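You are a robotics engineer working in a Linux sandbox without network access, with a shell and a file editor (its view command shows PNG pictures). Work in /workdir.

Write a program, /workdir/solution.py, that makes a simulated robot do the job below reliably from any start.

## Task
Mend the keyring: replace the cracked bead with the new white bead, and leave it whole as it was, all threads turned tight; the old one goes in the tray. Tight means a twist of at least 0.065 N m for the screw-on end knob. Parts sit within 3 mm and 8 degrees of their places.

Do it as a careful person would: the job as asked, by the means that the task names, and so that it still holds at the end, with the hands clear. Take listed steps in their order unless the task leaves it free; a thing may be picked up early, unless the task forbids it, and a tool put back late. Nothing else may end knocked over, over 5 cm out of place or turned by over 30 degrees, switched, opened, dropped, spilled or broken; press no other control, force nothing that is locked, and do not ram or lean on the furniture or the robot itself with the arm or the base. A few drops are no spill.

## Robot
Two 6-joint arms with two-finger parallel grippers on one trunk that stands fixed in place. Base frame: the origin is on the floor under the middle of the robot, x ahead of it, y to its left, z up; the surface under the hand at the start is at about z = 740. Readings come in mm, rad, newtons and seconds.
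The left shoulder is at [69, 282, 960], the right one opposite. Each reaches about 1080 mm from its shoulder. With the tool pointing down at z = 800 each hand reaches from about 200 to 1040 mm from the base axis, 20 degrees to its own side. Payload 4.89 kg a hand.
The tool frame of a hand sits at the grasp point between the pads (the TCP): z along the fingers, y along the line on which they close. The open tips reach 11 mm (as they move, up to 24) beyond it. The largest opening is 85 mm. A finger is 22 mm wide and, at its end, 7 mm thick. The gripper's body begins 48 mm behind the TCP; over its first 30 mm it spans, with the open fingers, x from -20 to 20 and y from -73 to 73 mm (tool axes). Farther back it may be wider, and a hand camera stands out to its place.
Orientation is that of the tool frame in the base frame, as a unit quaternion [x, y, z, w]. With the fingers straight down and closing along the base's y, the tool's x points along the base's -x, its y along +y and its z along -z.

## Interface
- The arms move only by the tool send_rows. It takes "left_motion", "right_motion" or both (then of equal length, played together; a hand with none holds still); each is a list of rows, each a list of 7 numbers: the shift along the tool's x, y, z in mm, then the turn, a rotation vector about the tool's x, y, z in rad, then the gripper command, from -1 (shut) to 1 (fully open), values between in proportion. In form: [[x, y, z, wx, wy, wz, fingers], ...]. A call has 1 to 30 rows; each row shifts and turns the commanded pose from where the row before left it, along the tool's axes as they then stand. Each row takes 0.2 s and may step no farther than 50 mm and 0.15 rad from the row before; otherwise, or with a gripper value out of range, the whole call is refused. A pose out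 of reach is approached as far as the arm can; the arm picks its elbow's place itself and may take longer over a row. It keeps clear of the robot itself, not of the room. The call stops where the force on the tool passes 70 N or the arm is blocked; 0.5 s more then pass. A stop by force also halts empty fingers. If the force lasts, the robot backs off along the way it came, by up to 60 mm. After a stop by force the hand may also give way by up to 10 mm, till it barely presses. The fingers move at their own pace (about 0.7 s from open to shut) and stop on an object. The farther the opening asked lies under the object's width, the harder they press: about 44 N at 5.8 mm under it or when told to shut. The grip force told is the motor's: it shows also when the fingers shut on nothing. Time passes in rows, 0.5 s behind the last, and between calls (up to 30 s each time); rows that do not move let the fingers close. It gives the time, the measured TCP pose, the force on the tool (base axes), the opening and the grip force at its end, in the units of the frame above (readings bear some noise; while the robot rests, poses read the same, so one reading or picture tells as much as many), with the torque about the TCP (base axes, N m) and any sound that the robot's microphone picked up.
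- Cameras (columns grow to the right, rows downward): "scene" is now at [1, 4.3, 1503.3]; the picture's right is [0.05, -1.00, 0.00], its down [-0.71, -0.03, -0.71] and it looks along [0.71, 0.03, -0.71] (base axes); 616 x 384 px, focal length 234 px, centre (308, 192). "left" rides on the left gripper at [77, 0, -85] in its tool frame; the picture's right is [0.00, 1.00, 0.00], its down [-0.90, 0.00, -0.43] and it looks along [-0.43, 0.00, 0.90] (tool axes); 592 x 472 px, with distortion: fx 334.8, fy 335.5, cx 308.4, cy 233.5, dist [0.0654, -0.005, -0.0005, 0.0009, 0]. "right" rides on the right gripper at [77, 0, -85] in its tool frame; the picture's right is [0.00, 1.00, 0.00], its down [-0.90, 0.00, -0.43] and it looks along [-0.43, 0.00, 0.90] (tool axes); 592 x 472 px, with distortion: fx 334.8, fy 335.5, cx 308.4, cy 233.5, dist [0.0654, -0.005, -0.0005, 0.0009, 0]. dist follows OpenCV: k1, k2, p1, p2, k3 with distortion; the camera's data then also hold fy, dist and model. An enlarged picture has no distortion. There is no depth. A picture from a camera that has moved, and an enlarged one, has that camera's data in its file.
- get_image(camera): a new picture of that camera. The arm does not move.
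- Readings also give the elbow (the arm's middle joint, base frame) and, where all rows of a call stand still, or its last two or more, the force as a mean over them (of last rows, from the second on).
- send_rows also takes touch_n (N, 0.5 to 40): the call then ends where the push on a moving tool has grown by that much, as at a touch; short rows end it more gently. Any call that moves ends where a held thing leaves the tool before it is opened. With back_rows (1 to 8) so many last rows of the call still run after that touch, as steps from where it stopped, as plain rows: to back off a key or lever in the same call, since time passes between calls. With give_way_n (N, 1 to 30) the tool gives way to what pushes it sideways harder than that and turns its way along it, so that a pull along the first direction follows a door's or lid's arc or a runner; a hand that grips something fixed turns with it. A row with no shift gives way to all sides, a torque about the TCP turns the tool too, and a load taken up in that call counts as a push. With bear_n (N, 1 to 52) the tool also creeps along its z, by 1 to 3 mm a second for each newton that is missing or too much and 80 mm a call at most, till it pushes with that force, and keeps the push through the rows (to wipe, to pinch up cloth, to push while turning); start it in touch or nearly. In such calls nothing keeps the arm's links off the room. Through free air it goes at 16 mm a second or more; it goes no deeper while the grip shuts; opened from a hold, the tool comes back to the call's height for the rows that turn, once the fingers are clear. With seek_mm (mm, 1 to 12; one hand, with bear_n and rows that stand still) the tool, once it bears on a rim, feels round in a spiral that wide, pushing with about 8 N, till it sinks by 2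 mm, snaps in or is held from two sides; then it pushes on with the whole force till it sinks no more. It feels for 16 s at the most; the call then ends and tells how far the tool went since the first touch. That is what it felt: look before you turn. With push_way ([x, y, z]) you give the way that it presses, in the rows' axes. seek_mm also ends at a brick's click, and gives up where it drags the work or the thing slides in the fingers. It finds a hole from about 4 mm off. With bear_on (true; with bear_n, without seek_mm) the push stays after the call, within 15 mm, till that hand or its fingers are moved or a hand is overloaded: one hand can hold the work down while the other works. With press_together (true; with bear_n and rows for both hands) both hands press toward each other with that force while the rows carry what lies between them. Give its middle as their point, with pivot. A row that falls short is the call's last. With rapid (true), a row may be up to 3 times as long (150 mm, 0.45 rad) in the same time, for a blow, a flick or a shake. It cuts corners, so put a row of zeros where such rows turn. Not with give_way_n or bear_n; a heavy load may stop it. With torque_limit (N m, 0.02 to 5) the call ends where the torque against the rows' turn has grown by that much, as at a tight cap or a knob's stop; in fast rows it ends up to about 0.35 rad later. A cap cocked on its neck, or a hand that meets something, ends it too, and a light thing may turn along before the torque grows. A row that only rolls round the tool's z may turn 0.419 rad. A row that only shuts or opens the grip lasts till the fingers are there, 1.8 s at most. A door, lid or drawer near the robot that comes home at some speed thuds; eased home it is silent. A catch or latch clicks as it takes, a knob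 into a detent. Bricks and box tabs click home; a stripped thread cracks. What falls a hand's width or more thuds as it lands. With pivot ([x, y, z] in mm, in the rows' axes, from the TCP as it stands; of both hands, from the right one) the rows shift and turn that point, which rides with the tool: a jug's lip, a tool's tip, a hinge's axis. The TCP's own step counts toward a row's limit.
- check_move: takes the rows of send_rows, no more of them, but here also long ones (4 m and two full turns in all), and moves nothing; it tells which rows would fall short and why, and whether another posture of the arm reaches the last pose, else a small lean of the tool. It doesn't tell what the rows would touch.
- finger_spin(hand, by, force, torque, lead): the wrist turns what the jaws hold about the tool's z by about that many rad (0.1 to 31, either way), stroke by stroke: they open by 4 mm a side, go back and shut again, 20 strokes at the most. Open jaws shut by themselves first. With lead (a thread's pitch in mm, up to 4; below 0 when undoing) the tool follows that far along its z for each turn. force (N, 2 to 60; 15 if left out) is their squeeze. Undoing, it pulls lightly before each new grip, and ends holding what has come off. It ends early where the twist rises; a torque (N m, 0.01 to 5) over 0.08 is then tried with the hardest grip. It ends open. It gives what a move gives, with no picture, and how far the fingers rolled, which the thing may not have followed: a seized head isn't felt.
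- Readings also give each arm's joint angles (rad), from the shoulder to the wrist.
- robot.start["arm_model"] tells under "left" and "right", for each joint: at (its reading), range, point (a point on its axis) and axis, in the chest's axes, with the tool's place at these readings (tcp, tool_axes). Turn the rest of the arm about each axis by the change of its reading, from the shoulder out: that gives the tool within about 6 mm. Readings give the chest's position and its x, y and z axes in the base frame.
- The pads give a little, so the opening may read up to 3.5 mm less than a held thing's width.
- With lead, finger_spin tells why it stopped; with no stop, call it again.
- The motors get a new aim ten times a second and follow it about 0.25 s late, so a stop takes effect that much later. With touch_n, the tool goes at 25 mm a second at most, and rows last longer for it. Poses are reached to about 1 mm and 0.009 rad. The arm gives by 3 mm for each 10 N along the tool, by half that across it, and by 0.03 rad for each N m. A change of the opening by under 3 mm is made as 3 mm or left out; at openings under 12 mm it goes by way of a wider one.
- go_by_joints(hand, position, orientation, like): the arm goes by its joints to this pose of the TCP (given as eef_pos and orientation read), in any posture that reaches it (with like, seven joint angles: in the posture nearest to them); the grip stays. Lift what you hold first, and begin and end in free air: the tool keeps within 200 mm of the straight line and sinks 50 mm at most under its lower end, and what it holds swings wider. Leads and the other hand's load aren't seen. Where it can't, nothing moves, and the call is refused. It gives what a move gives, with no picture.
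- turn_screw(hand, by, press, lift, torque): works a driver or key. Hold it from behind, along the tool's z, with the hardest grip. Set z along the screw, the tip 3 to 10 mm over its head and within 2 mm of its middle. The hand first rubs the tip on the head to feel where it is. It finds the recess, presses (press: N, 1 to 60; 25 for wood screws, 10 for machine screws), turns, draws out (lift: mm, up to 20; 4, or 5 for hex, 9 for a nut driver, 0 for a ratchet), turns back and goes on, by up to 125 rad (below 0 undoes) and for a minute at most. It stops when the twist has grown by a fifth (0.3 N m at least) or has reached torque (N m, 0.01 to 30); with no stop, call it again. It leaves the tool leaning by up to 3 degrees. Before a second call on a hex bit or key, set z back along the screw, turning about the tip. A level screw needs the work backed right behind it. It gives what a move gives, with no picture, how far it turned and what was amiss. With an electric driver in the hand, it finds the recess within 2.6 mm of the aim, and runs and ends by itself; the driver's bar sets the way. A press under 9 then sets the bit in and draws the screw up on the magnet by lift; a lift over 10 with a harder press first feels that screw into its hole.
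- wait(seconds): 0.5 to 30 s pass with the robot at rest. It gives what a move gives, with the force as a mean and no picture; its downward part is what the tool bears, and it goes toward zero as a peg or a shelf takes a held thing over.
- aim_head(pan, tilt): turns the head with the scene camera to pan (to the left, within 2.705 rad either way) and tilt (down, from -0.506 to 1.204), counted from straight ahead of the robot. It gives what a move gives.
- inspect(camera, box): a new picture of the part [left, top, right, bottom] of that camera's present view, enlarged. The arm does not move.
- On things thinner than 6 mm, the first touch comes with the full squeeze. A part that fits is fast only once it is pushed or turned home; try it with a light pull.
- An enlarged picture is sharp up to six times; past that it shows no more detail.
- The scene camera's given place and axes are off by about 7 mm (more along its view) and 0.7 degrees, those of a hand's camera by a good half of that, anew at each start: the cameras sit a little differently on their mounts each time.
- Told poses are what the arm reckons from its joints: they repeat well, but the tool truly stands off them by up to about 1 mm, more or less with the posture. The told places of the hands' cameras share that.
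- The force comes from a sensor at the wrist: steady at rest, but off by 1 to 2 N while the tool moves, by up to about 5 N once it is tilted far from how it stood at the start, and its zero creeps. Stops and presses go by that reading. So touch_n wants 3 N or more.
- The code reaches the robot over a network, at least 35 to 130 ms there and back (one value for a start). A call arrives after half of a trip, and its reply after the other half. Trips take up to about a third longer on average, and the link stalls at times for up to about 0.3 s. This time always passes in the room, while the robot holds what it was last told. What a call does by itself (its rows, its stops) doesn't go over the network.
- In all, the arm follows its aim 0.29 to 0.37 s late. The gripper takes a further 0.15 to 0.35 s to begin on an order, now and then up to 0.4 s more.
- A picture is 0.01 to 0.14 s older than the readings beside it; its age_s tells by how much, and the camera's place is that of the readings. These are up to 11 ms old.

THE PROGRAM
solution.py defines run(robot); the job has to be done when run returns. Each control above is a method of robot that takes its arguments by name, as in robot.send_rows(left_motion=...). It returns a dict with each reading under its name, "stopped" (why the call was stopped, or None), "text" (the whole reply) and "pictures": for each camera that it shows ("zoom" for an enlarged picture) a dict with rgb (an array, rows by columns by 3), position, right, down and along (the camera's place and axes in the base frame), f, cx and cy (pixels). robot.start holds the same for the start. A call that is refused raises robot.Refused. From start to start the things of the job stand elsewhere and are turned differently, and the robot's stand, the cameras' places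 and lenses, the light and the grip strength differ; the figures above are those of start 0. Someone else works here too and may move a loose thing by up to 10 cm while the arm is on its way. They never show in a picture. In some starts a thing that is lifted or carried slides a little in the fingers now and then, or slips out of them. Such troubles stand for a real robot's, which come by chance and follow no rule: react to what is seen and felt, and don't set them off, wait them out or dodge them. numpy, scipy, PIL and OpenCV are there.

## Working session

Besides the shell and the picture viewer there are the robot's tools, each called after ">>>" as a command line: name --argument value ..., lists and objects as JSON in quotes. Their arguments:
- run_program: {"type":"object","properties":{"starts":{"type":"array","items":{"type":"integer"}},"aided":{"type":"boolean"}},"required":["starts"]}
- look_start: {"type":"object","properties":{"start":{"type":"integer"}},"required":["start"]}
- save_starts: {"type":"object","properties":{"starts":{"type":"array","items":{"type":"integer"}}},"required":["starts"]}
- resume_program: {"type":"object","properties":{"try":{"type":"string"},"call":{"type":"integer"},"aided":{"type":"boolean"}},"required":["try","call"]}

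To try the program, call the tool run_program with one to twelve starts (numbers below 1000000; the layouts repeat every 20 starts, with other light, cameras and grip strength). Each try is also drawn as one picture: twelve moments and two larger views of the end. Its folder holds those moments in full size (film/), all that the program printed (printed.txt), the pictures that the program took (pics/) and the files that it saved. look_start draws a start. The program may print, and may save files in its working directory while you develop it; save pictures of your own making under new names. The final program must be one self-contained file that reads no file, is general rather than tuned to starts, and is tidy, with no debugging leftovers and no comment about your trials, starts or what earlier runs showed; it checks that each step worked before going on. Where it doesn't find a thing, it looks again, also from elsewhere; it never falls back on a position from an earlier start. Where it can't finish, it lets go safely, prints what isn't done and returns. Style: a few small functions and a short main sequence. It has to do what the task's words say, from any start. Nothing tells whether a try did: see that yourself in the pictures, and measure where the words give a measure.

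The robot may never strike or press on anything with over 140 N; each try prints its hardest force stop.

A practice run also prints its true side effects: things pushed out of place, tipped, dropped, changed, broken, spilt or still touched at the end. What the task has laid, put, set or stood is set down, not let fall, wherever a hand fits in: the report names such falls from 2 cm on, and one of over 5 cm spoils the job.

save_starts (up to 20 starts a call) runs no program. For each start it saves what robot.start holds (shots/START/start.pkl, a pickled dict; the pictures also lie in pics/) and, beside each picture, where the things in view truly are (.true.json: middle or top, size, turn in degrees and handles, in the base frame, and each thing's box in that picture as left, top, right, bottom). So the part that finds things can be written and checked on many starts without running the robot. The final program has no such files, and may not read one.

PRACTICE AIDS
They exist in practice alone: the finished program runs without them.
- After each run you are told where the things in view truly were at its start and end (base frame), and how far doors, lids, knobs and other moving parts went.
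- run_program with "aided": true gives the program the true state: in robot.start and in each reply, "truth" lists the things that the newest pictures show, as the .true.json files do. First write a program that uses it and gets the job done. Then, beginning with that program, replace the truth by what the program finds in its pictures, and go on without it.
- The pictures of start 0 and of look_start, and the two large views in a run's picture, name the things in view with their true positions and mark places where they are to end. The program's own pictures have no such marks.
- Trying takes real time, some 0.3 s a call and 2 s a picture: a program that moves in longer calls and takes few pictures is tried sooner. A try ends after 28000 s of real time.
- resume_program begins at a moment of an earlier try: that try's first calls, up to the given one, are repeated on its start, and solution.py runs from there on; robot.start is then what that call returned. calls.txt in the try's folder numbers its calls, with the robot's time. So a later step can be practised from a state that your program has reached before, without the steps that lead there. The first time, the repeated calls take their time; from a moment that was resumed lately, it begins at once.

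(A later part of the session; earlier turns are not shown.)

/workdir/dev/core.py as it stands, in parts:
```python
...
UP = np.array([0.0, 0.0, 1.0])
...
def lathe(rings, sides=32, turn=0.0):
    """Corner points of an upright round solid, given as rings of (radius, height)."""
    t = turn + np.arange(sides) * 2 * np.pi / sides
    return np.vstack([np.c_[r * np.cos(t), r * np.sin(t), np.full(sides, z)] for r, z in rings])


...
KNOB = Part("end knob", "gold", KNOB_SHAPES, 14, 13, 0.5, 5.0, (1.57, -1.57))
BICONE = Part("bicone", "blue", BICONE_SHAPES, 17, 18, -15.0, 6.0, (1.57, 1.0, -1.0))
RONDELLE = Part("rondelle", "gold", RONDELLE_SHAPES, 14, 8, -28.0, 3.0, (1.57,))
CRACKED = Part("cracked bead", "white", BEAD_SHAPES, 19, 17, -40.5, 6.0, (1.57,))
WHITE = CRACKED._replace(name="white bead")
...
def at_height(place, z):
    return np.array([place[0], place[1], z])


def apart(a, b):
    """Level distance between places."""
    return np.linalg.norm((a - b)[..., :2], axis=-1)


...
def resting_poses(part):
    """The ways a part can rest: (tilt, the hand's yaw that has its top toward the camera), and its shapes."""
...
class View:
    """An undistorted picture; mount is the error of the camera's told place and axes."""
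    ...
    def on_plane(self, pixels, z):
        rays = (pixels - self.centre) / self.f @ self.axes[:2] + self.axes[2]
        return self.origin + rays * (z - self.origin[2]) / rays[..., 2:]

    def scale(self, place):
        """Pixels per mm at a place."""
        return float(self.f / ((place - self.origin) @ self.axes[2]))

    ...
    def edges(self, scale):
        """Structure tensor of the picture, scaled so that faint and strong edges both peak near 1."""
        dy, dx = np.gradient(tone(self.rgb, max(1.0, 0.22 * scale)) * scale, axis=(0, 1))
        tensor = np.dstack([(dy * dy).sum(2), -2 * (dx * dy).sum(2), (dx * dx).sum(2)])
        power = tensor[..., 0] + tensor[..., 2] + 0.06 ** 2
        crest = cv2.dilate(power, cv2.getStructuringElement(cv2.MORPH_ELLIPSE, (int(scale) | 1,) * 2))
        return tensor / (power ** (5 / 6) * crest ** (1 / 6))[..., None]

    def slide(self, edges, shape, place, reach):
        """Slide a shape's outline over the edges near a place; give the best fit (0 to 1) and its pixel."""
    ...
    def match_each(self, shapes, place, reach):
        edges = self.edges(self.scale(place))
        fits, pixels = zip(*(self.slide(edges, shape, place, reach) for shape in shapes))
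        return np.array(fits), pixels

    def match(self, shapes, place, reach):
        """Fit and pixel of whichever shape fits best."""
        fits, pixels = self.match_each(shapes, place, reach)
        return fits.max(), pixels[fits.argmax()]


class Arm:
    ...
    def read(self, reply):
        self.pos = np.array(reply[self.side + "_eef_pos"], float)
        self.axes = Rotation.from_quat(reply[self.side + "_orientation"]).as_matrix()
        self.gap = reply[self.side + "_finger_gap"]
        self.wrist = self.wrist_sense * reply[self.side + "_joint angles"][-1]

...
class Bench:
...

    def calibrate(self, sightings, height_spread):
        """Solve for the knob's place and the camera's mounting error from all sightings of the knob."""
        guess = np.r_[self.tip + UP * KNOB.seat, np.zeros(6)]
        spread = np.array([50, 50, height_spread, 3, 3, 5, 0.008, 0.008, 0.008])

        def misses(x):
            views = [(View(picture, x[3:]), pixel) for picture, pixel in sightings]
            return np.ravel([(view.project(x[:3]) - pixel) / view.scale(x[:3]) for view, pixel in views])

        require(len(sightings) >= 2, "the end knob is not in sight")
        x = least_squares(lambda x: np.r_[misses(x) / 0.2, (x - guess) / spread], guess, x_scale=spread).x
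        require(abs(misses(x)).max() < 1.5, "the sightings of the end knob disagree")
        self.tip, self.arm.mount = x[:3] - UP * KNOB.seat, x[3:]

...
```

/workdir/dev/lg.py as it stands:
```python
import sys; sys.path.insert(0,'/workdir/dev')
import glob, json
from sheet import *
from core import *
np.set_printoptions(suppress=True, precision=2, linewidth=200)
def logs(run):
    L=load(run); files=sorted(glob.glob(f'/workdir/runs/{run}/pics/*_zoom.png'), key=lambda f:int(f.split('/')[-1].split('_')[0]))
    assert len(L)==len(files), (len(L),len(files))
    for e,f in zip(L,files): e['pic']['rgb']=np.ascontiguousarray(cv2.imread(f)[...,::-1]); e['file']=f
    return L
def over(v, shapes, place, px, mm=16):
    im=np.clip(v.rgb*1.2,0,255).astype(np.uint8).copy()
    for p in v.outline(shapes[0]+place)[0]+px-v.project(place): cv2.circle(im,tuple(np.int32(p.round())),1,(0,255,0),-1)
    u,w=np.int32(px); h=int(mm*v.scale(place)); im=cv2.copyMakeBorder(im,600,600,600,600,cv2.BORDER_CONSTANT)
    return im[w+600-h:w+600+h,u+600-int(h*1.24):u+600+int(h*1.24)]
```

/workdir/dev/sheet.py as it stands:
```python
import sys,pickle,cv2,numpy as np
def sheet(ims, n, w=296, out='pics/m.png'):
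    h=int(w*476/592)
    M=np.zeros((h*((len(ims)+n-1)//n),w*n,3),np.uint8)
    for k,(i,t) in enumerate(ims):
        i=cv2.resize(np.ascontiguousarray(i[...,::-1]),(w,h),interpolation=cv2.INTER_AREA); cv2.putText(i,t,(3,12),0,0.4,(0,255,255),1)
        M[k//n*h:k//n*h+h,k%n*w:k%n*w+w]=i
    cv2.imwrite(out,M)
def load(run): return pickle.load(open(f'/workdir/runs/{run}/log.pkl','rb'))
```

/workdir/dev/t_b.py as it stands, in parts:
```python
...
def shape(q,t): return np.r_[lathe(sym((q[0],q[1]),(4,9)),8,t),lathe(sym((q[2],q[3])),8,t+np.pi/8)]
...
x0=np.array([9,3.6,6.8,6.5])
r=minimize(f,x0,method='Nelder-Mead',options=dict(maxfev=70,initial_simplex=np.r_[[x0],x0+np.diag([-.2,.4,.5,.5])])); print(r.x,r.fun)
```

View /workdir/pics/m.png

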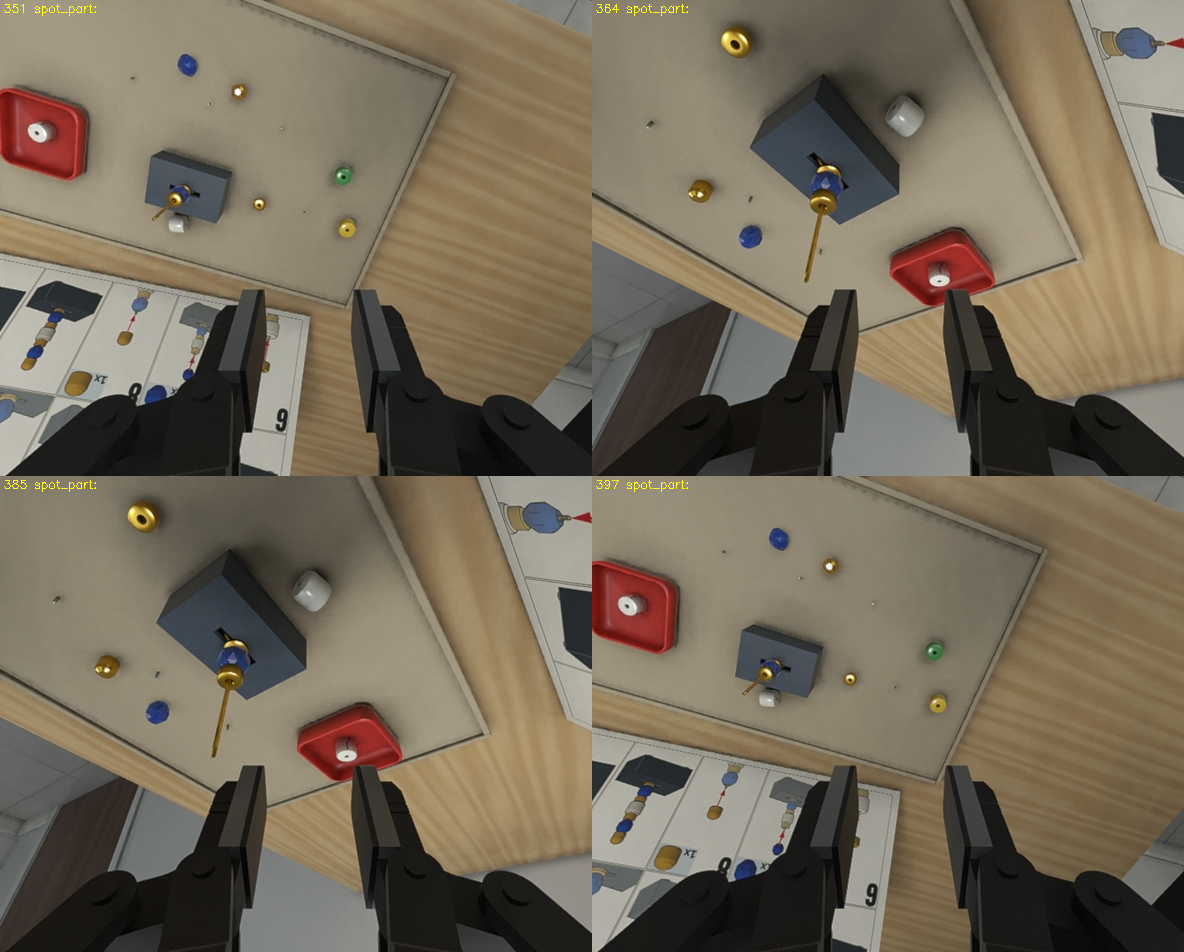

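```bash
cd /workdir && cat > dev/t_ex.py <<'E'
from lg import *
import pickle
N={'end knob':('screw',KNOB),'bicone':('large',BICONE),'rondelle':('gold',RONDELLE),'white bead':('white',WHITE),'cracked bead':('crack',CRACKED)}
def collect(pattern):
    out=[]
    for d in sorted(glob.glob('/workdir/runs/'+pattern)):
        run=d.split('/')[-1]
        try: L=logs(run)
        except Exception as e: print(run,e); continue
        ex=[e for e in L if e['tag'].split('/')[-1].startswith('examine')]
        for e0,e in zip(ex,ex[1:]):
            if e['n']-e0['n']>3 or e['pic']['position'][2]>e0['pic']['position'][2]-50: continue
            name=e['tag'].split(':')[-1]; key,part=N[name]
            v=View(e['pic']); mid=v.on_plane(np.array(v.rgb.shape[1::-1])/2,756)
            c=[x for x in e['truth'] or [] if x['name'].startswith(key) and 'centre' in x and x['centre'][2]<765 and apart(np.array(x['centre']),mid)<10]
            if not c: continue
            out.append(dict(run=run,n=e['n'],name=name,pics=(e0['pic'],e['pic']),c=at_height(c[0]['centre'],748+part.height/2),tilt=c[0]['tilt'],yaw=c[0]['yaw']))
    return out
if __name__=='__main__':
    D=collect('01[4-9]_start*'); pickle.dump(D,open('/workdir/dev/ex.pkl','wb')); print(len(D))
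    from collections import Counter
    print(Counter((d['name'],d['tilt']) for d in D))
E
cd dev && python t_ex.py && cat > t_ex2.py <<'E'
from t_ex import *
D=pickle.load(open('/workdir/dev/ex.pkl','rb')); T=[]
for d in D:
    if d['name']!='bicone': continue
    part=N[d['name']][1]; poses,shapes=resting_poses(part); n=len(part.shapes)
    r=[View(p).match_each(shapes,d['c'],6) for p in d['pics']]
    f=r[0][0]+r[1][0]; b=f.argmax(); v=View(d['pics'][1])
    print(d['run'],d['n'],d['tilt'],f"up {f[:n].max():.2f} tip {f[n:].max():.2f} diff {f[n:].max()-f[:n].max():.2f}")
    T.append((over(v,[shapes[b]],d['c'],r[1][1][b],12),f"{d['run'][1:3]}-{d['run'][-2:]} {d['tilt']} {f[n:].max()-f[:n].max():.2f}"))
sheet(T[-42:],7,190)
E
python t_ex2.py
```

```text
015_start34 [Errno 2] No such file or directory: '/workdir/runs/015_start34/log.pkl'
016_start46 [Errno 2] No such file or directory: '/workdir/runs/016_start46/log.pkl'
017_start41 [Errno 2] No such file or directory: '/workdir/runs/017_start41/log.pkl'
169
Counter({('end knob', 90): 33, ('bicone', 0): 22, ('end knob', 0): 19, ('rondelle', 0): 18, ('white bead', 0): 17, ('bicone', 55): 15, ('bicone', 90): 11, ('rondelle', 90): 7, ('bicone', 125): 7, ('bicone', 180): 6, ('cracked bead', 90): 6, ('white bead', 90): 4, ('white bead', 180): 2, ('rondelle', 180): 1, ('bicone', 126): 1})
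014_start20 181 0 up 1.23 tip 1.10 diff -0.13
014_start24 192 0 up 1.49 tip 1.17 diff -0.32
014_start24 344 55 up 1.05 tip 1.56 diff 0.51
014_start24 361 55 up 1.06 tip 1.56 diff 0.50
014_start24 378 55 up 1.06 tip 1.56 diff 0.49
014_start24 395 55 up 1.07 tip 1.55 diff 0.48
014_start24 412 55 up 1.06 tip 1.55 diff 0.49
014_start32 181 0 up 1.34 tip 1.15 diff -0.19
014_start32 320 90 up 1.08 tip 1.32 diff 0.23
014_start32 346 90 up 1.10 tip 1.27 diff 0.17
014_start32 372 0 up 1.37 tip 1.20 diff -0.17
014_start33 179 0 up 1.54 tip 1.27 diff -0.26
014_start33 329 55 up 1.04 tip 1.50 diff 0.46
014_start33 346 55 up 1.04 tip 1.49 diff 0.46
014_start33 363 55 up 1.04 tip 1.50 diff 0.45
014_start33 380 55 up 1.04 tip 1.49 diff 0.45
014_start33 397 55 up 1.03 tip 1.48 diff 0.45
014_start34 195 0 up 1.58 tip 1.23 diff -0.35
014_start34 348 55 up 0.98 tip 1.50 diff 0.53
014_start34 375 0 up 1.55 tip 1.33 diff -0.22
014_start34 394 90 up 1.12 tip 1.46 diff 0.34
014_start34 420 90 up 1.22 tip 1.52 diff 0.31
014_start34 446 180 up 1.54 tip 1.33 diff -0.20
014_start35 182 0 up 0.85 tip 0.75 diff -0.11
014_start41 192 0 up 1.07 tip 1.03 diff -0.05
014_start46 229 0 up 1.19 tip 1.16 diff -0.03
018_start20 185 0 up 1.23 tip 1.08 diff -0.14
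018_start20 334 55 up 0.87 tip 1.33 diff 0.46
018_start20 362 0 up 1.29 tip 1.14 diff -0.14
018_start24 194 0 up 1.48 tip 1.17 diff -0.31
018_start24 336 90 up 1.18 tip 1.54 diff 0.36
018_start24 364 0 up 1.55 tip 1.34 diff -0.22
018_start33 301 0 up 1.27 tip 1.10 diff -0.17
018_start35 185 0 up 0.85 tip 0.75 diff -0.10
018_start35 343 90 up 1.07 tip 1.00 diff -0.07
018_start35 371 90 up 0.93 tip 0.98 diff 0.05
018_start35 399 0 up 0.89 tip 0.75 diff -0.15
018_start41 196 0 up 1.06 tip 1.02 diff -0.03
018_start41 285 90 up 0.94 tip 1.01 diff 0.07
018_start41 313 90 up 0.94 tip 1.04 diff 0.10
018_start41 341 180 up 1.02 tip 1.10 diff 0.09
018_start46 233 0 up 1.18 tip 1.11 diff -0.07
018_start46 394 55 up 0.98 tip 1.31 diff 0.33
018_start46 422 55 up 0.95 tip 1.23 diff 0.27
018_start46 450 55 up 0.90 tip 1.29 diff 0.39
018_start46 482 0 up 1.24 tip 1.09 diff -0.15
019_start27 342 0 up 1.29 tip 1.13 diff -0.16
019_start27 363 0 up 1.35 tip 1.19 diff -0.16
019_start28 154 90 up 1.23 tip 1.38 diff 0.15
019_start28 182 90 up 1.16 tip 1.37 diff 0.21
019_start28 210 180 up 1.53 tip 1.24 diff -0.28
019_start28 369 180 up 1.52 tip 1.33 diff -0.19
019_start33 134 126 up 0.94 tip 1.56 diff 0.62
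019_start33 162 125 up 1.13 tip 1.32 diff 0.18
019_start33 190 125 up 1.11 tip 1.24 diff 0.12
019_start33 218 180 up 1.51 tip 1.26 diff -0.26
019_start33 391 180 up 1.51 tip 1.27 diff -0.23
019_start33 412 125 up 1.01 tip 1.42 diff 0.41
019_start33 440 125 up 1.32 tip 1.39 diff 0.07
019_start33 484 125 up 1.35 tip 1.39 diff 0.03
019_start33 528 125 up 1.35 tip 1.34 diff -0.01
019_start33 572 125 up 1.42 tip 1.52 diff 0.10
```

View /workdir/pics/m.png

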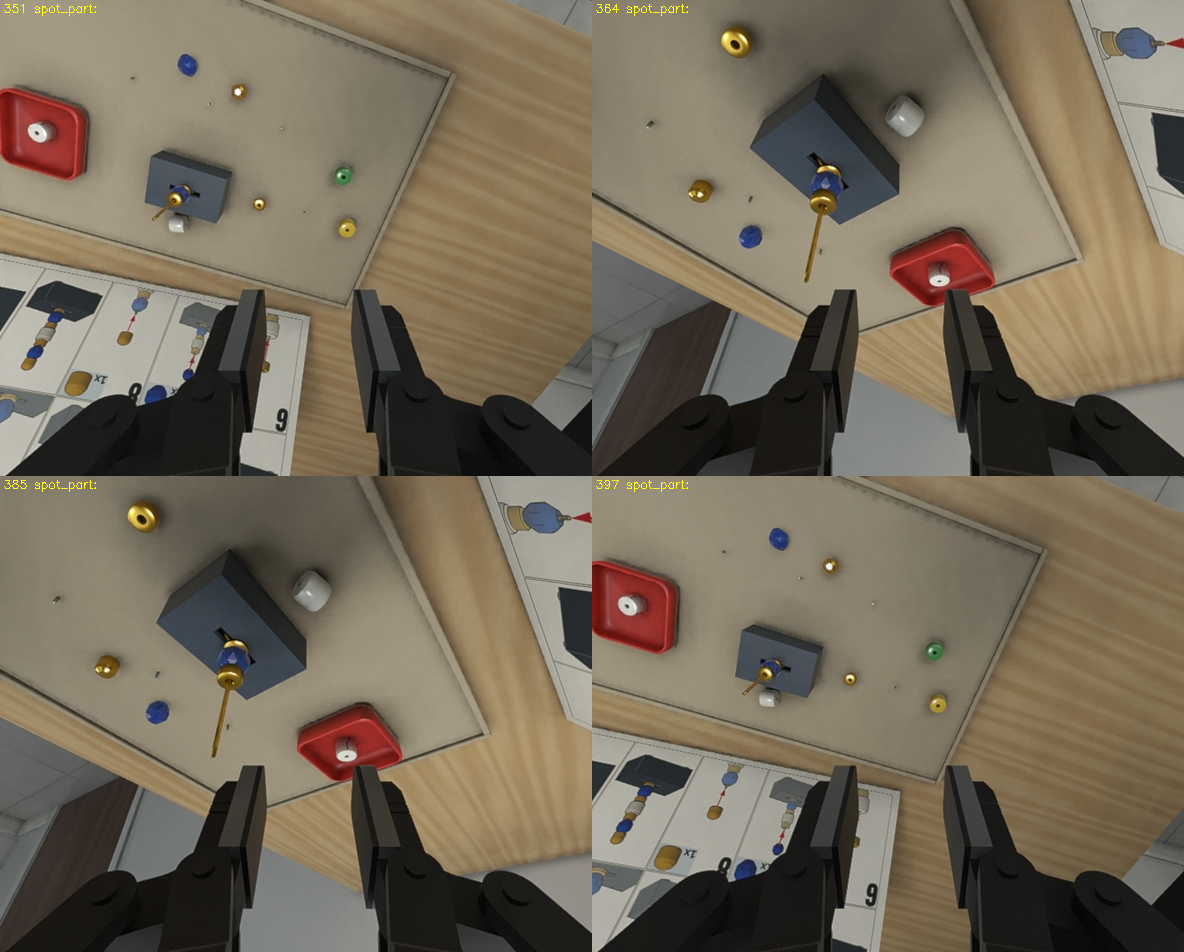

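```bash
cd /workdir && cat dev/sheet.py; ls -la pics dev/pics 2>/dev/null | head -20
```

```text
import sys,pickle,cv2,numpy as np
def sheet(ims, n, w=296, out='pics/m.png'):
    h=int(w*476/592)
    M=np.zeros((h*((len(ims)+n-1)//n),w*n,3),np.uint8)
    for k,(i,t) in enumerate(ims):
        i=cv2.resize(np.ascontiguousarray(i[...,::-1]),(w,h),interpolation=cv2.INTER_AREA); cv2.putText(i,t,(3,12),0,0.4,(0,255,255),1)
        M[k//n*h:k//n*h+h,k%n*w:k%n*w+w]=i
    cv2.imwrite(out,M)
def load(run): return pickle.load(open(f'/workdir/runs/{run}/log.pkl','rb'))
pics:
total 6800
drwxr-xr-x 2 agent agent    4096 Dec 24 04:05 .
drwxr-xr-x 7 agent agent    4096 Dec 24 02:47 ..
-rw-r--r-- 1 agent agent 1377453 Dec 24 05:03 m.png
-rw-r--r-- 1 agent agent  588829 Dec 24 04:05 m1.png
-rw-r--r-- 1 agent agent 1186988 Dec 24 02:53 n.png
-rw-r--r-- 1 agent agent 3793208 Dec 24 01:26 sc.png
```

```bash
cd /workdir && sed -i "s#out='pics/m.png'#out='/workdir/pics/m.png'#" dev/sheet.py && python dev/t_ex2.py >/dev/null
```

```text
(no output)
```

View /workdir/pics/m.png

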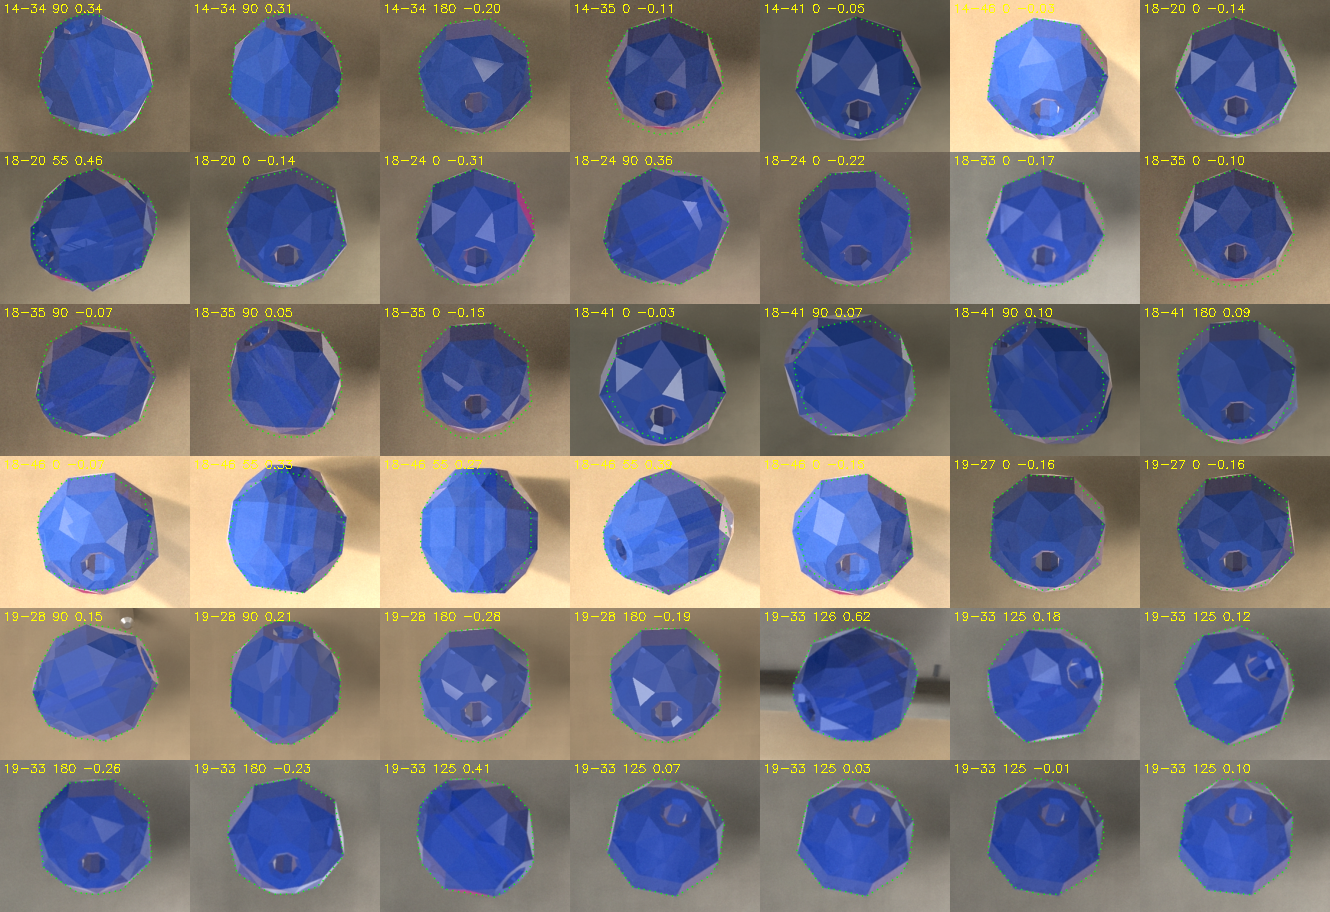

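```bash
cd /workdir/dev && cat > t_ex3.py <<'E'
from t_ex import *
D=pickle.load(open('/workdir/dev/ex.pkl','rb')); R={}; T=[]
for d in D:
    if d['name'] in('end knob',): continue
    part=N[d['name']][1]; row=[]
    v=View(d['pics'][1]); fit,px=v.match(part.shapes,d['c'],6); c=v.on_plane(px,d['c'][2])
    for r in (1.6,1.8,2.0,2.2,2.4):
        row.append(v.match([lathe([(r,0)])],c+UP*part.height/2,1.2)[0])
    R.setdefault((d['name'],d['tilt']%180>0),[]).append(row)
    if d['name']!='bicone' and len(R[d['name'],d['tilt']%180>0])<=6: T.append((over(v,part.shapes,d['c'],px,12),f"{d['name'][:4]} {d['tilt']}"))
for k,r in sorted(R.items()):
    r=np.array(r); print(k,len(r),'min',r.min(0),'med',np.median(r,0),'max',r.max(0))
sheet(T,8,150)
E
python t_ex3.py
```

```text
('bicone', False) 28 min [0.44 0.49 0.53 0.42 0.41] med [0.52 0.67 0.63 0.46 0.53] max [0.6  0.78 0.77 0.57 0.65]
('bicone', True) 34 min [0.13 0.14 0.14 0.14 0.16] med [0.22 0.22 0.22 0.22 0.22] max [0.41 0.37 0.35 0.34 0.37]
('cracked bead', True) 6 min [0.12 0.11 0.1  0.06 0.05] med [0.19 0.17 0.17 0.17 0.19] max [0.27 0.27 0.28 0.23 0.22]
('rondelle', False) 19 min [0.4  0.45 0.39 0.34 0.35] med [0.43 0.56 0.51 0.37 0.44] max [0.7  0.68 0.65 0.5  0.84]
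('rondelle', True) 7 min [0.38 0.39 0.37 0.33 0.26] med [0.4  0.4  0.39 0.37 0.34] max [0.42 0.42 0.41 0.39 0.37]
('white bead', False) 19 min [0.65 0.6  0.45 0.36 0.33] med [0.8  0.7  0.55 0.48 0.46] max [0.85 0.82 0.67 0.63 0.62]
('white bead', True) 4 min [0.09 0.1  0.11 0.09 0.08] med [0.11 0.11 0.12 0.13 0.14] max [0.16 0.15 0.13 0.14 0.15]
```

View /workdir/pics/m.png

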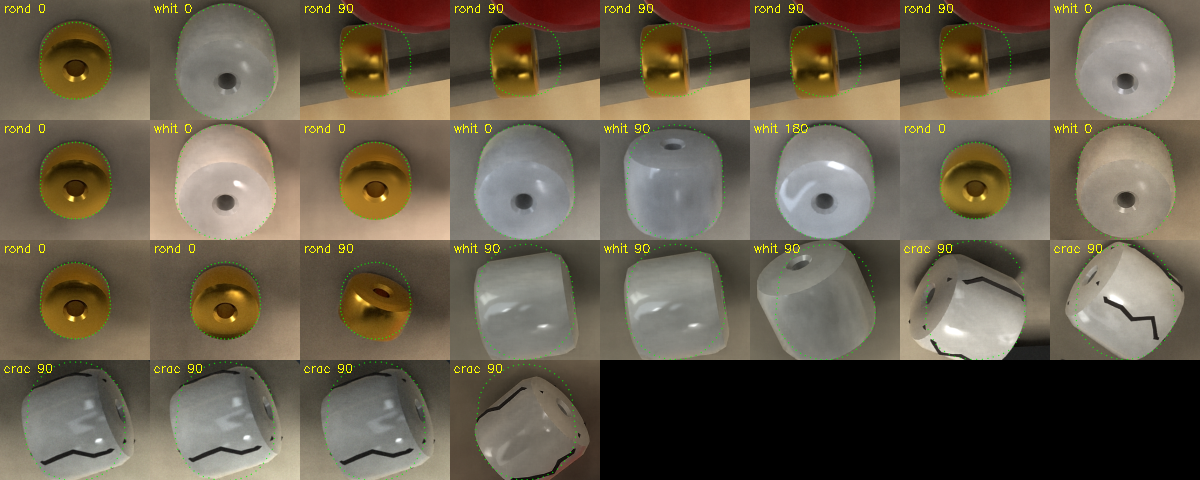

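```bash
cd /workdir && for s in 20 22; do awk '/slip cracked/{f++} f>='$([ $s = 20 ] && echo 2 || echo 1) runs/019_start$s/out.txt | grep -v "grip(\|other_places\|choose_axes\|feel_down" | sed 's/res \[[^]]*\] //; s/tip \[[^]]*\] //; s/grasp \[[^]]*\] //; s/  */ /g' | cut -c1-180 | awk '/does not stay/{n++} n<1' | tail -32; echo; done
```

```text
 match([3],[ 723.23 -146.96 757.2 ],8) -> (0.32,[317.68 131.61]) t=477.5 #299 
 identify(cracked bead,[ 723.23 -146.96 757.2 ]) -> [ 721.62 -150.62 757.2 ] t=477.5 #299 pos [ 641.5 -66.4 1043.4] gap 30.3 TRUE [722.0, -150.0, 757.0] yaw -142.0 tilt 90
 spot_part(cracked bead,view) -> True t=477.5 #299 pos [ 641.5 -66.4 1043.4] gap 30.3 TRUE [722.0, -150.0, 757.0] yaw -142.0 tilt 90
 find_part(cracked bead) -> None t=477.5 #299 pos [ 641.5 -66.4 1043.4] gap 30.3 TRUE [722.0, -150.0, 757.0] yaw -142.0 tilt 90
 hover(cracked bead,[ 0. 0. 17.7],[33]) -> <-0.00,0.00> t=481.6 #301 pos [ 722.3 -150. 906.7] gap 30.3 TRUE [722.0, -150.0, 757.0] yaw -142.0 tilt 90
 blobs(white,[-0.23 0.04 5.11],757.20) -> [8] t=481.6 #302 
 match([25],[ 721.62 -150.62 757.2 ],8) -> (0.48,[315.73 220.75]) t=481.6 #303 
 match([3],[ 721.62 -150.62 757.2 ],8) -> (0.32,[316.89 200.78]) t=481.6 #303 
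 identify(cracked bead,[ 721.62 -150.62 757.2 ]) -> None t=481.6 #303 pos [ 722.3 -150. 906.7] gap 30.3 TRUE [722.0, -150.0, 757.0] yaw -142.0 tilt 90
 match([25],[ 724.09 -151.12 757.2 ],8) -> (0.48,[321.84 202.78]) t=481.6 #304 
 match([3],[ 724.09 -151.12 757.2 ],8) -> (0.32,[322.83 182.74]) t=481.6 #304 
 identify(cracked bead,[ 724.09 -151.12 757.2 ]) -> None t=481.6 #304 pos [ 722.3 -150. 906.7] gap 30.3 TRUE [722.0, -150.0, 757.0] yaw -142.0 tilt 90
 match([25],[ 615.46 -180.69 757.2 ],8) -> (0.21,[379. 124.99]) t=481.6 #305 
 match([3],[ 615.46 -180.69 757.2 ],8) -> (0.15,[343.98 67.21]) t=481.6 #305 
 identify(cracked bead,[ 615.46 -180.69 757.2 ]) -> None t=481.6 #305 pos [ 722.3 -150. 906.7] gap 30.3 TRUE [722.0, -150.0, 757.0] yaw -142.0 tilt 90
 match([25],[737.71 -6.38 757.2 ],8) -> (0.18,[416.54 274.05]) t=481.6 #306 
 match([3],[737.71 -6.38 757.2 ],8) -> (0.16,[302.21 153.67]) t=481.6 #306 
 identify(cracked bead,[737.71 -6.38 757.2 ]) -> None t=481.6 #306 pos [ 722.3 -150. 906.7] gap 30.3 TRUE [722.0, -150.0, 757.0] yaw -142.0 tilt 90
 match([25],[800.63 -4.51 757.2 ],8) -> (0.22,[417.66 174.33]) t=481.6 #307 
 match([3],[800.63 -4.51 757.2 ],8) -> (0.22,[341.72 210.9 ]) t=481.6 #307 
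 identify(cracked bead,[800.63 -4.51 757.2 ]) -> None t=481.6 #307 pos [ 722.3 -150. 906.7] gap 30.3 TRUE [722.0, -150.0, 757.0] yaw -142.0 tilt 90
 match([25],[726.91 41.05 757.2 ],8) -> (0.22,[412.34 212.1 ]) t=481.6 #308 
 match([3],[726.91 41.05 757.2 ],8) -> (0.21,[445.95 207.71]) t=481.6 #308 
 identify(cracked bead,[726.91 41.05 757.2 ]) -> None t=481.6 #308 pos [ 722.3 -150. 906.7] gap 30.3 TRUE [722.0, -150.0, 757.0] yaw -142.0 tilt 90
 match([25],[798.17 38.75 757.2 ],8) -> (0.24,[359.9 192.39]) t=481.6 #309 
 match([3],[798.17 38.75 757.2 ],8) -> (0.20,[335.99 213.01]) t=481.6 #309 
 identify(cracked bead,[798.17 38.75 757.2 ]) -> None t=481.6 #309 pos [ 722.3 -150. 906.7] gap 30.3 TRUE [722.0, -150.0, 757.0] yaw -142.0 tilt 90
 spot_part(cracked bead,view,[ 721.62 -150.62 757.2 ]) -> False t=481.6 #309 pos [ 722.3 -150. 906.7] gap 30.3 TRUE [722.0, -150.0, 757.0] yaw -142.0 tilt 90
 survey(cracked bead,[ 0. 0. 17.7],[33]) -> ! t=481.6 #309 pos [ 722.3 -150. 906.7] gap 30.3 TRUE [722.0, -150.0, 757.0] yaw -142.0 tilt 90
 pick(cracked bead) -> ! t=481.6 #309 pos [ 722.3 -150. 906.7] gap 30.3 TRUE [722.0, -150.0, 757.0] yaw -142.0 tilt 90
 take(cracked bead) -> ! t=481.6 #309 pos [ 722.3 -150. 906.7] gap 30.3 TRUE [722.0, -150.0, 757.0] yaw -142.0 tilt 90
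discard(cracked bead) -> ! t=481.6 #309 pos [ 722.3 -150. 906.7] gap 30.3 TRUE [722.0, -150.0, 757.0] yaw -142.0 tilt 90

 match([25],[ 775.13 -100.45 757.1 ],8) -> (0.46,[305.18 248.96]) t=405.9 #262 
 match([3],[ 775.13 -100.45 757.1 ],8) -> (0.30,[277.04 264.56]) t=405.9 #262 
 identify(cracked bead,[ 775.13 -100.45 757.1 ]) -> None t=405.9 #262 pos [ 775.1 -100.7 906.5] gap 30.4 TRUE [777.0, -102.0, 757.0] yaw 55.0 tilt 90
 match([25],[ 776.94 -102.57 757.1 ],8) -> (0.47,[323.62 236.78]) t=405.9 #263 
 match([3],[ 776.94 -102.57 757.1 ],8) -> (0.30,[300.03 256.03]) t=405.9 #263 
 identify(cracked bead,[ 776.94 -102.57 757.1 ]) -> None t=405.9 #263 pos [ 775.1 -100.7 906.5] gap 30.4 TRUE [777.0, -102.0, 757.0] yaw 55.0 tilt 90
 match([25],[ 761.66 -177.22 757.1 ],8) -> (0.22,[375.62 228.44]) t=405.9 #264 
 match([3],[ 761.66 -177.22 757.1 ],8) -> (0.15,[348.28 212.54]) t=405.9 #264 
 identify(cracked bead,[ 761.66 -177.22 757.1 ]) -> None t=405.9 #264 pos [ 775.1 -100.7 906.5] gap 30.4 TRUE [777.0, -102.0, 757.0] yaw 55.0 tilt 90
 match([25],[ 751.17 -177.2 757.1 ],8) -> (0.21,[376.99 232.6 ]) t=405.9 #265 
 match([3],[ 751.17 -177.2 757.1 ],8) -> (0.15,[360.26 301.35]) t=405.9 #265 
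 identify(cracked bead,[ 751.17 -177.2 757.1 ]) -> None t=405.9 #265 pos [ 775.1 -100.7 906.5] gap 30.4 TRUE [777.0, -102.0, 757.0] yaw 55.0 tilt 90
 match([25],[ 723.13 -177.33 757.1 ],8) -> (0.22,[380.28 221.39]) t=405.9 #266 
 match([3],[ 723.13 -177.33 757.1 ],8) -> (0.13,[350.7 206.51]) t=405.9 #266 
 identify(cracked bead,[ 723.13 -177.33 757.1 ]) -> None t=405.9 #266 pos [ 775.1 -100.7 906.5] gap 30.4 TRUE [777.0, -102.0, 757.0] yaw 55.0 tilt 90
 match([25],[794.68 -8.66 757.1 ],8) -> (0.25,[358.29 202.34]) t=405.9 #267 
 match([3],[794.68 -8.66 757.1 ],8) -> (0.21,[290.23 224.3 ]) t=405.9 #267 
 identify(cracked bead,[794.68 -8.66 757.1 ]) -> None t=405.9 #267 pos [ 775.1 -100.7 906.5] gap 30.4 TRUE [777.0, -102.0, 757.0] yaw 55.0 tilt 90
 match([25],[ 695.53 -177.11 757.1 ],8) -> (0.24,[381.18 214.07]) t=405.9 #268 
 match([3],[ 695.53 -177.11 757.1 ],8) -> (0.14,[354.13 235.17]) t=405.9 #268 
 identify(cracked bead,[ 695.53 -177.11 757.1 ]) -> None t=405.9 #268 pos [ 775.1 -100.7 906.5] gap 30.4 TRUE [777.0, -102.0, 757.0] yaw 55.0 tilt 90
 match([25],[792.26 35.25 757.1 ],8) -> (0.25,[286.56 208.76]) t=405.9 #269 
 match([3],[792.26 35.25 757.1 ],8) -> (0.15,[303.1 243.11]) t=405.9 #269 
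 identify(cracked bead,[792.26 35.25 757.1 ]) -> None t=405.9 #269 pos [ 775.1 -100.7 906.5] gap 30.4 TRUE [777.0, -102.0, 757.0] yaw 55.0 tilt 90
 match([25],[722.2 36.34 757.1 ],8) -> (0.34,[268.82 265.52]) t=405.9 #270 
 match([3],[722.2 36.34 757.1 ],8) -> (0.21,[305.52 236.19]) t=405.9 #270 
 identify(cracked bead,[722.2 36.34 757.1 ]) -> None t=405.9 #270 pos [ 775.1 -100.7 906.5] gap 30.4 TRUE [777.0, -102.0, 757.0] yaw 55.0 tilt 90
 spot_part(cracked bead,view,[ 775.13 -100.45 757.1 ]) -> False t=405.9 #270 pos [ 775.1 -100.7 906.5] gap 30.4 TRUE [777.0, -102.0, 757.0] yaw 55.0 tilt 90
 survey(cracked bead,[ 0. 0. 17.7],[33]) -> ! t=405.9 #270 pos [ 775.1 -100.7 906.5] gap 30.4 TRUE [777.0, -102.0, 757.0] yaw 55.0 tilt 90
 pick(cracked bead) -> ! t=405.9 #270 pos [ 775.1 -100.7 906.5] gap 30.4 TRUE [777.0, -102.0, 757.0] yaw 55.0 tilt 90
 take(cracked bead) -> ! t=405.9 #270 pos [ 775.1 -100.7 906.5] gap 30.4 TRUE [777.0, -102.0, 757.0] yaw 55.0 tilt 90
discard(cracked bead) -> ! t=405.9 #270 pos [ 775.1 -100.7 906.5] gap 30.4 TRUE [777.0, -102.0, 757.0] yaw 55.0 tilt 90
```

```bash
cd /workdir/dev && cat > t_ex4.py <<'E'
from t_ex import *
import re
from scipy.optimize import minimize
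D=pickle.load(open('/workdir/dev/ex.pkl','rb'))
def mount(run):
    l=[l for l in open(f'/workdir/runs/{run}/out.txt') if 'calibrate(' in l][-1]
    a,b=re.search(r'mount \[([^]]*)\] \[([^]]*)\]',l).groups()
    return np.r_[np.array(a.split(),float),np.radians(np.array(b.split(),float))]
def boardz(run):
    l=[l for l in open(f'/workdir/runs/{run}/out.txt') if 'calibrate(' in l][-1]
    return float(re.search(r'tip \[([^]]*)\]',l).group(1).split()[2])-110
if __name__=='__main__':
  S=[];seen={}
  for d in D:
    if 'bead' not in d['name']: continue
    k=(d['run'],d['tilt'],d['name'],round(d['yaw']/20))
    if k in seen or (d['tilt']!=90 and sum(s[-1]!=90 for s in S)>=14): continue
    seen[k]=1
    for p in d['pics']:
        v=View(p,mount(d['run'])); c=at_height(d['c'],boardz(d['run'])+8.5)
        poses,shapes=resting_poses(WHITE); f,px=v.match_each(shapes,c,6); b=f[1:].argmax()+1 if d['tilt']==90 else 0
        c=v.on_plane(px[b],c[2]); S.append((v,v.edges(v.scale(c)),c,poses[b],d['tilt']))
  def fits(x):
    out=[]
    base=lathe([(x[0],-x[1]),(x[2],-x[3]),(x[4],-x[5]),(x[4],x[5]),(x[2],x[3]),(x[0],x[1])])
    for v,e,c,(tilt,yaw),_ in S:
        best=0
        for dy in ((0,) if not tilt else (-.06,0,.06)):
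            s=Rotation.from_euler('yz',[-tilt,yaw+dy]).apply(base); s=s-UP*(s[:,2].min()+8.5)
            best=max(best,v.slide(e,s,c,1)[0])
        out.append(best)
    return np.array(out)
  x=np.array([8.3,8.5,9.55,5.5,9.55,3]); t=np.array([s[-1]==90 for s in S]); f=fits(x); print(f[t],f[~t])
  r=minimize(lambda x:-fits(x).mean(),x,method='Nelder-Mead',options=dict(maxfev=250,initial_simplex=np.r_[[x],x+np.diag([.4,-.3,-.3,1,.2,-1.5])]))
  f=fits(r.x); print(r.x); print(f[t],f[~t])
E
python t_ex4.py
python - <<'E'
import glob,re,numpy as np
R={}
for f in sorted(glob.glob('/workdir/runs/01[89]_start*/out.txt')):
    L=open(f).read().splitlines()
    for i,l in enumerate(L):
        m=re.match(r'\s*identify\(([a-z ]+),\[([^]]*)\]\) -> (\S+)',l)
        if not m: continue
        try: fit,riv=[float(re.search(r'-> \(([\d.]+)',x).group(1)) for x in L[i-2:i]]
        except: continue
        t=re.search(r'TRUE \[([^]]*)\]',l); p=np.array(m.group(2).split(),float)
        ok=bool(t) and np.linalg.norm(np.array(t.group(1).split(','),float)-p)<12
        R.setdefault((m.group(1),ok),[]).append((fit,m.group(3)!='None'))
for k,v in sorted(R.items()):
    v=sorted(v,reverse=not k[1]); print(k,len(v),' '.join(f"{a}{'+' if b else ''}" for a,b in v[:14]))
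E
```

```text
[0.66 0.62 0.76 0.67 0.63 0.65 0.67 0.53 0.65 0.61 0.58 0.53 0.54 0.58] [0.86 0.84 0.86 0.86 0.87 0.84 0.88 0.85 0.86 0.88 0.83 0.83 0.85 0.84]
[8.29 8.4  9.53 5.5  9.52 2.38]
[0.69 0.65 0.76 0.73 0.65 0.68 0.69 0.55 0.67 0.65 0.58 0.54 0.52 0.61] [0.87 0.82 0.87 0.88 0.87 0.86 0.88 0.83 0.86 0.86 0.85 0.86 0.86 0.85]
('bicone', np.False_) 30 0.76+ 0.76+ 0.75+ 0.73+ 0.73+ 0.72+ 0.72+ 0.72+ 0.71+ 0.71+ 0.71+ 0.7+ 0.68+ 0.68+
('bicone', np.True_) 29 0.55+ 0.58+ 0.64+ 0.64+ 0.64+ 0.65+ 0.67+ 0.69+ 0.7+ 0.7+ 0.71+ 0.71+ 0.72+ 0.72+
('cracked bead', np.False_) 260 0.38 0.37 0.37 0.37 0.37 0.36 0.36 0.36 0.36 0.36 0.36 0.36 0.36 0.35
('cracked bead', np.True_) 50 0.45 0.46 0.46 0.46 0.46 0.46 0.47 0.47 0.47 0.47 0.47 0.47 0.47 0.47
('end knob', np.False_) 10 0.73+ 0.56 0.56 0.54 0.51 0.48 0.36 0.33 0.29 0.01
('end knob', np.True_) 67 0.68+ 0.68+ 0.69+ 0.7+ 0.72+ 0.72+ 0.72+ 0.73+ 0.74+ 0.74+ 0.74+ 0.75+ 0.76+ 0.76+
('rondelle', np.False_) 16 0.88+ 0.86+ 0.85+ 0.85+ 0.85+ 0.84+ 0.83+ 0.83+ 0.83+ 0.82+ 0.59 0.57 0.53 0.44
('rondelle', np.True_) 21 0.82+ 0.83+ 0.83+ 0.84+ 0.84+ 0.85+ 0.85+ 0.86+ 0.86+ 0.87+ 0.87+ 0.88+ 0.88+ 0.89+
('white bead', np.False_) 66 0.39 0.37 0.33 0.32 0.32 0.32 0.32 0.32 0.32 0.32 0.31 0.31 0.31 0.31
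('white bead', np.True_) 29 0.76+ 0.78+ 0.79+ 0.79+ 0.81+ 0.81+ 0.81+ 0.82+ 0.82+ 0.82+ 0.82+ 0.83+ 0.83+ 0.83+
```

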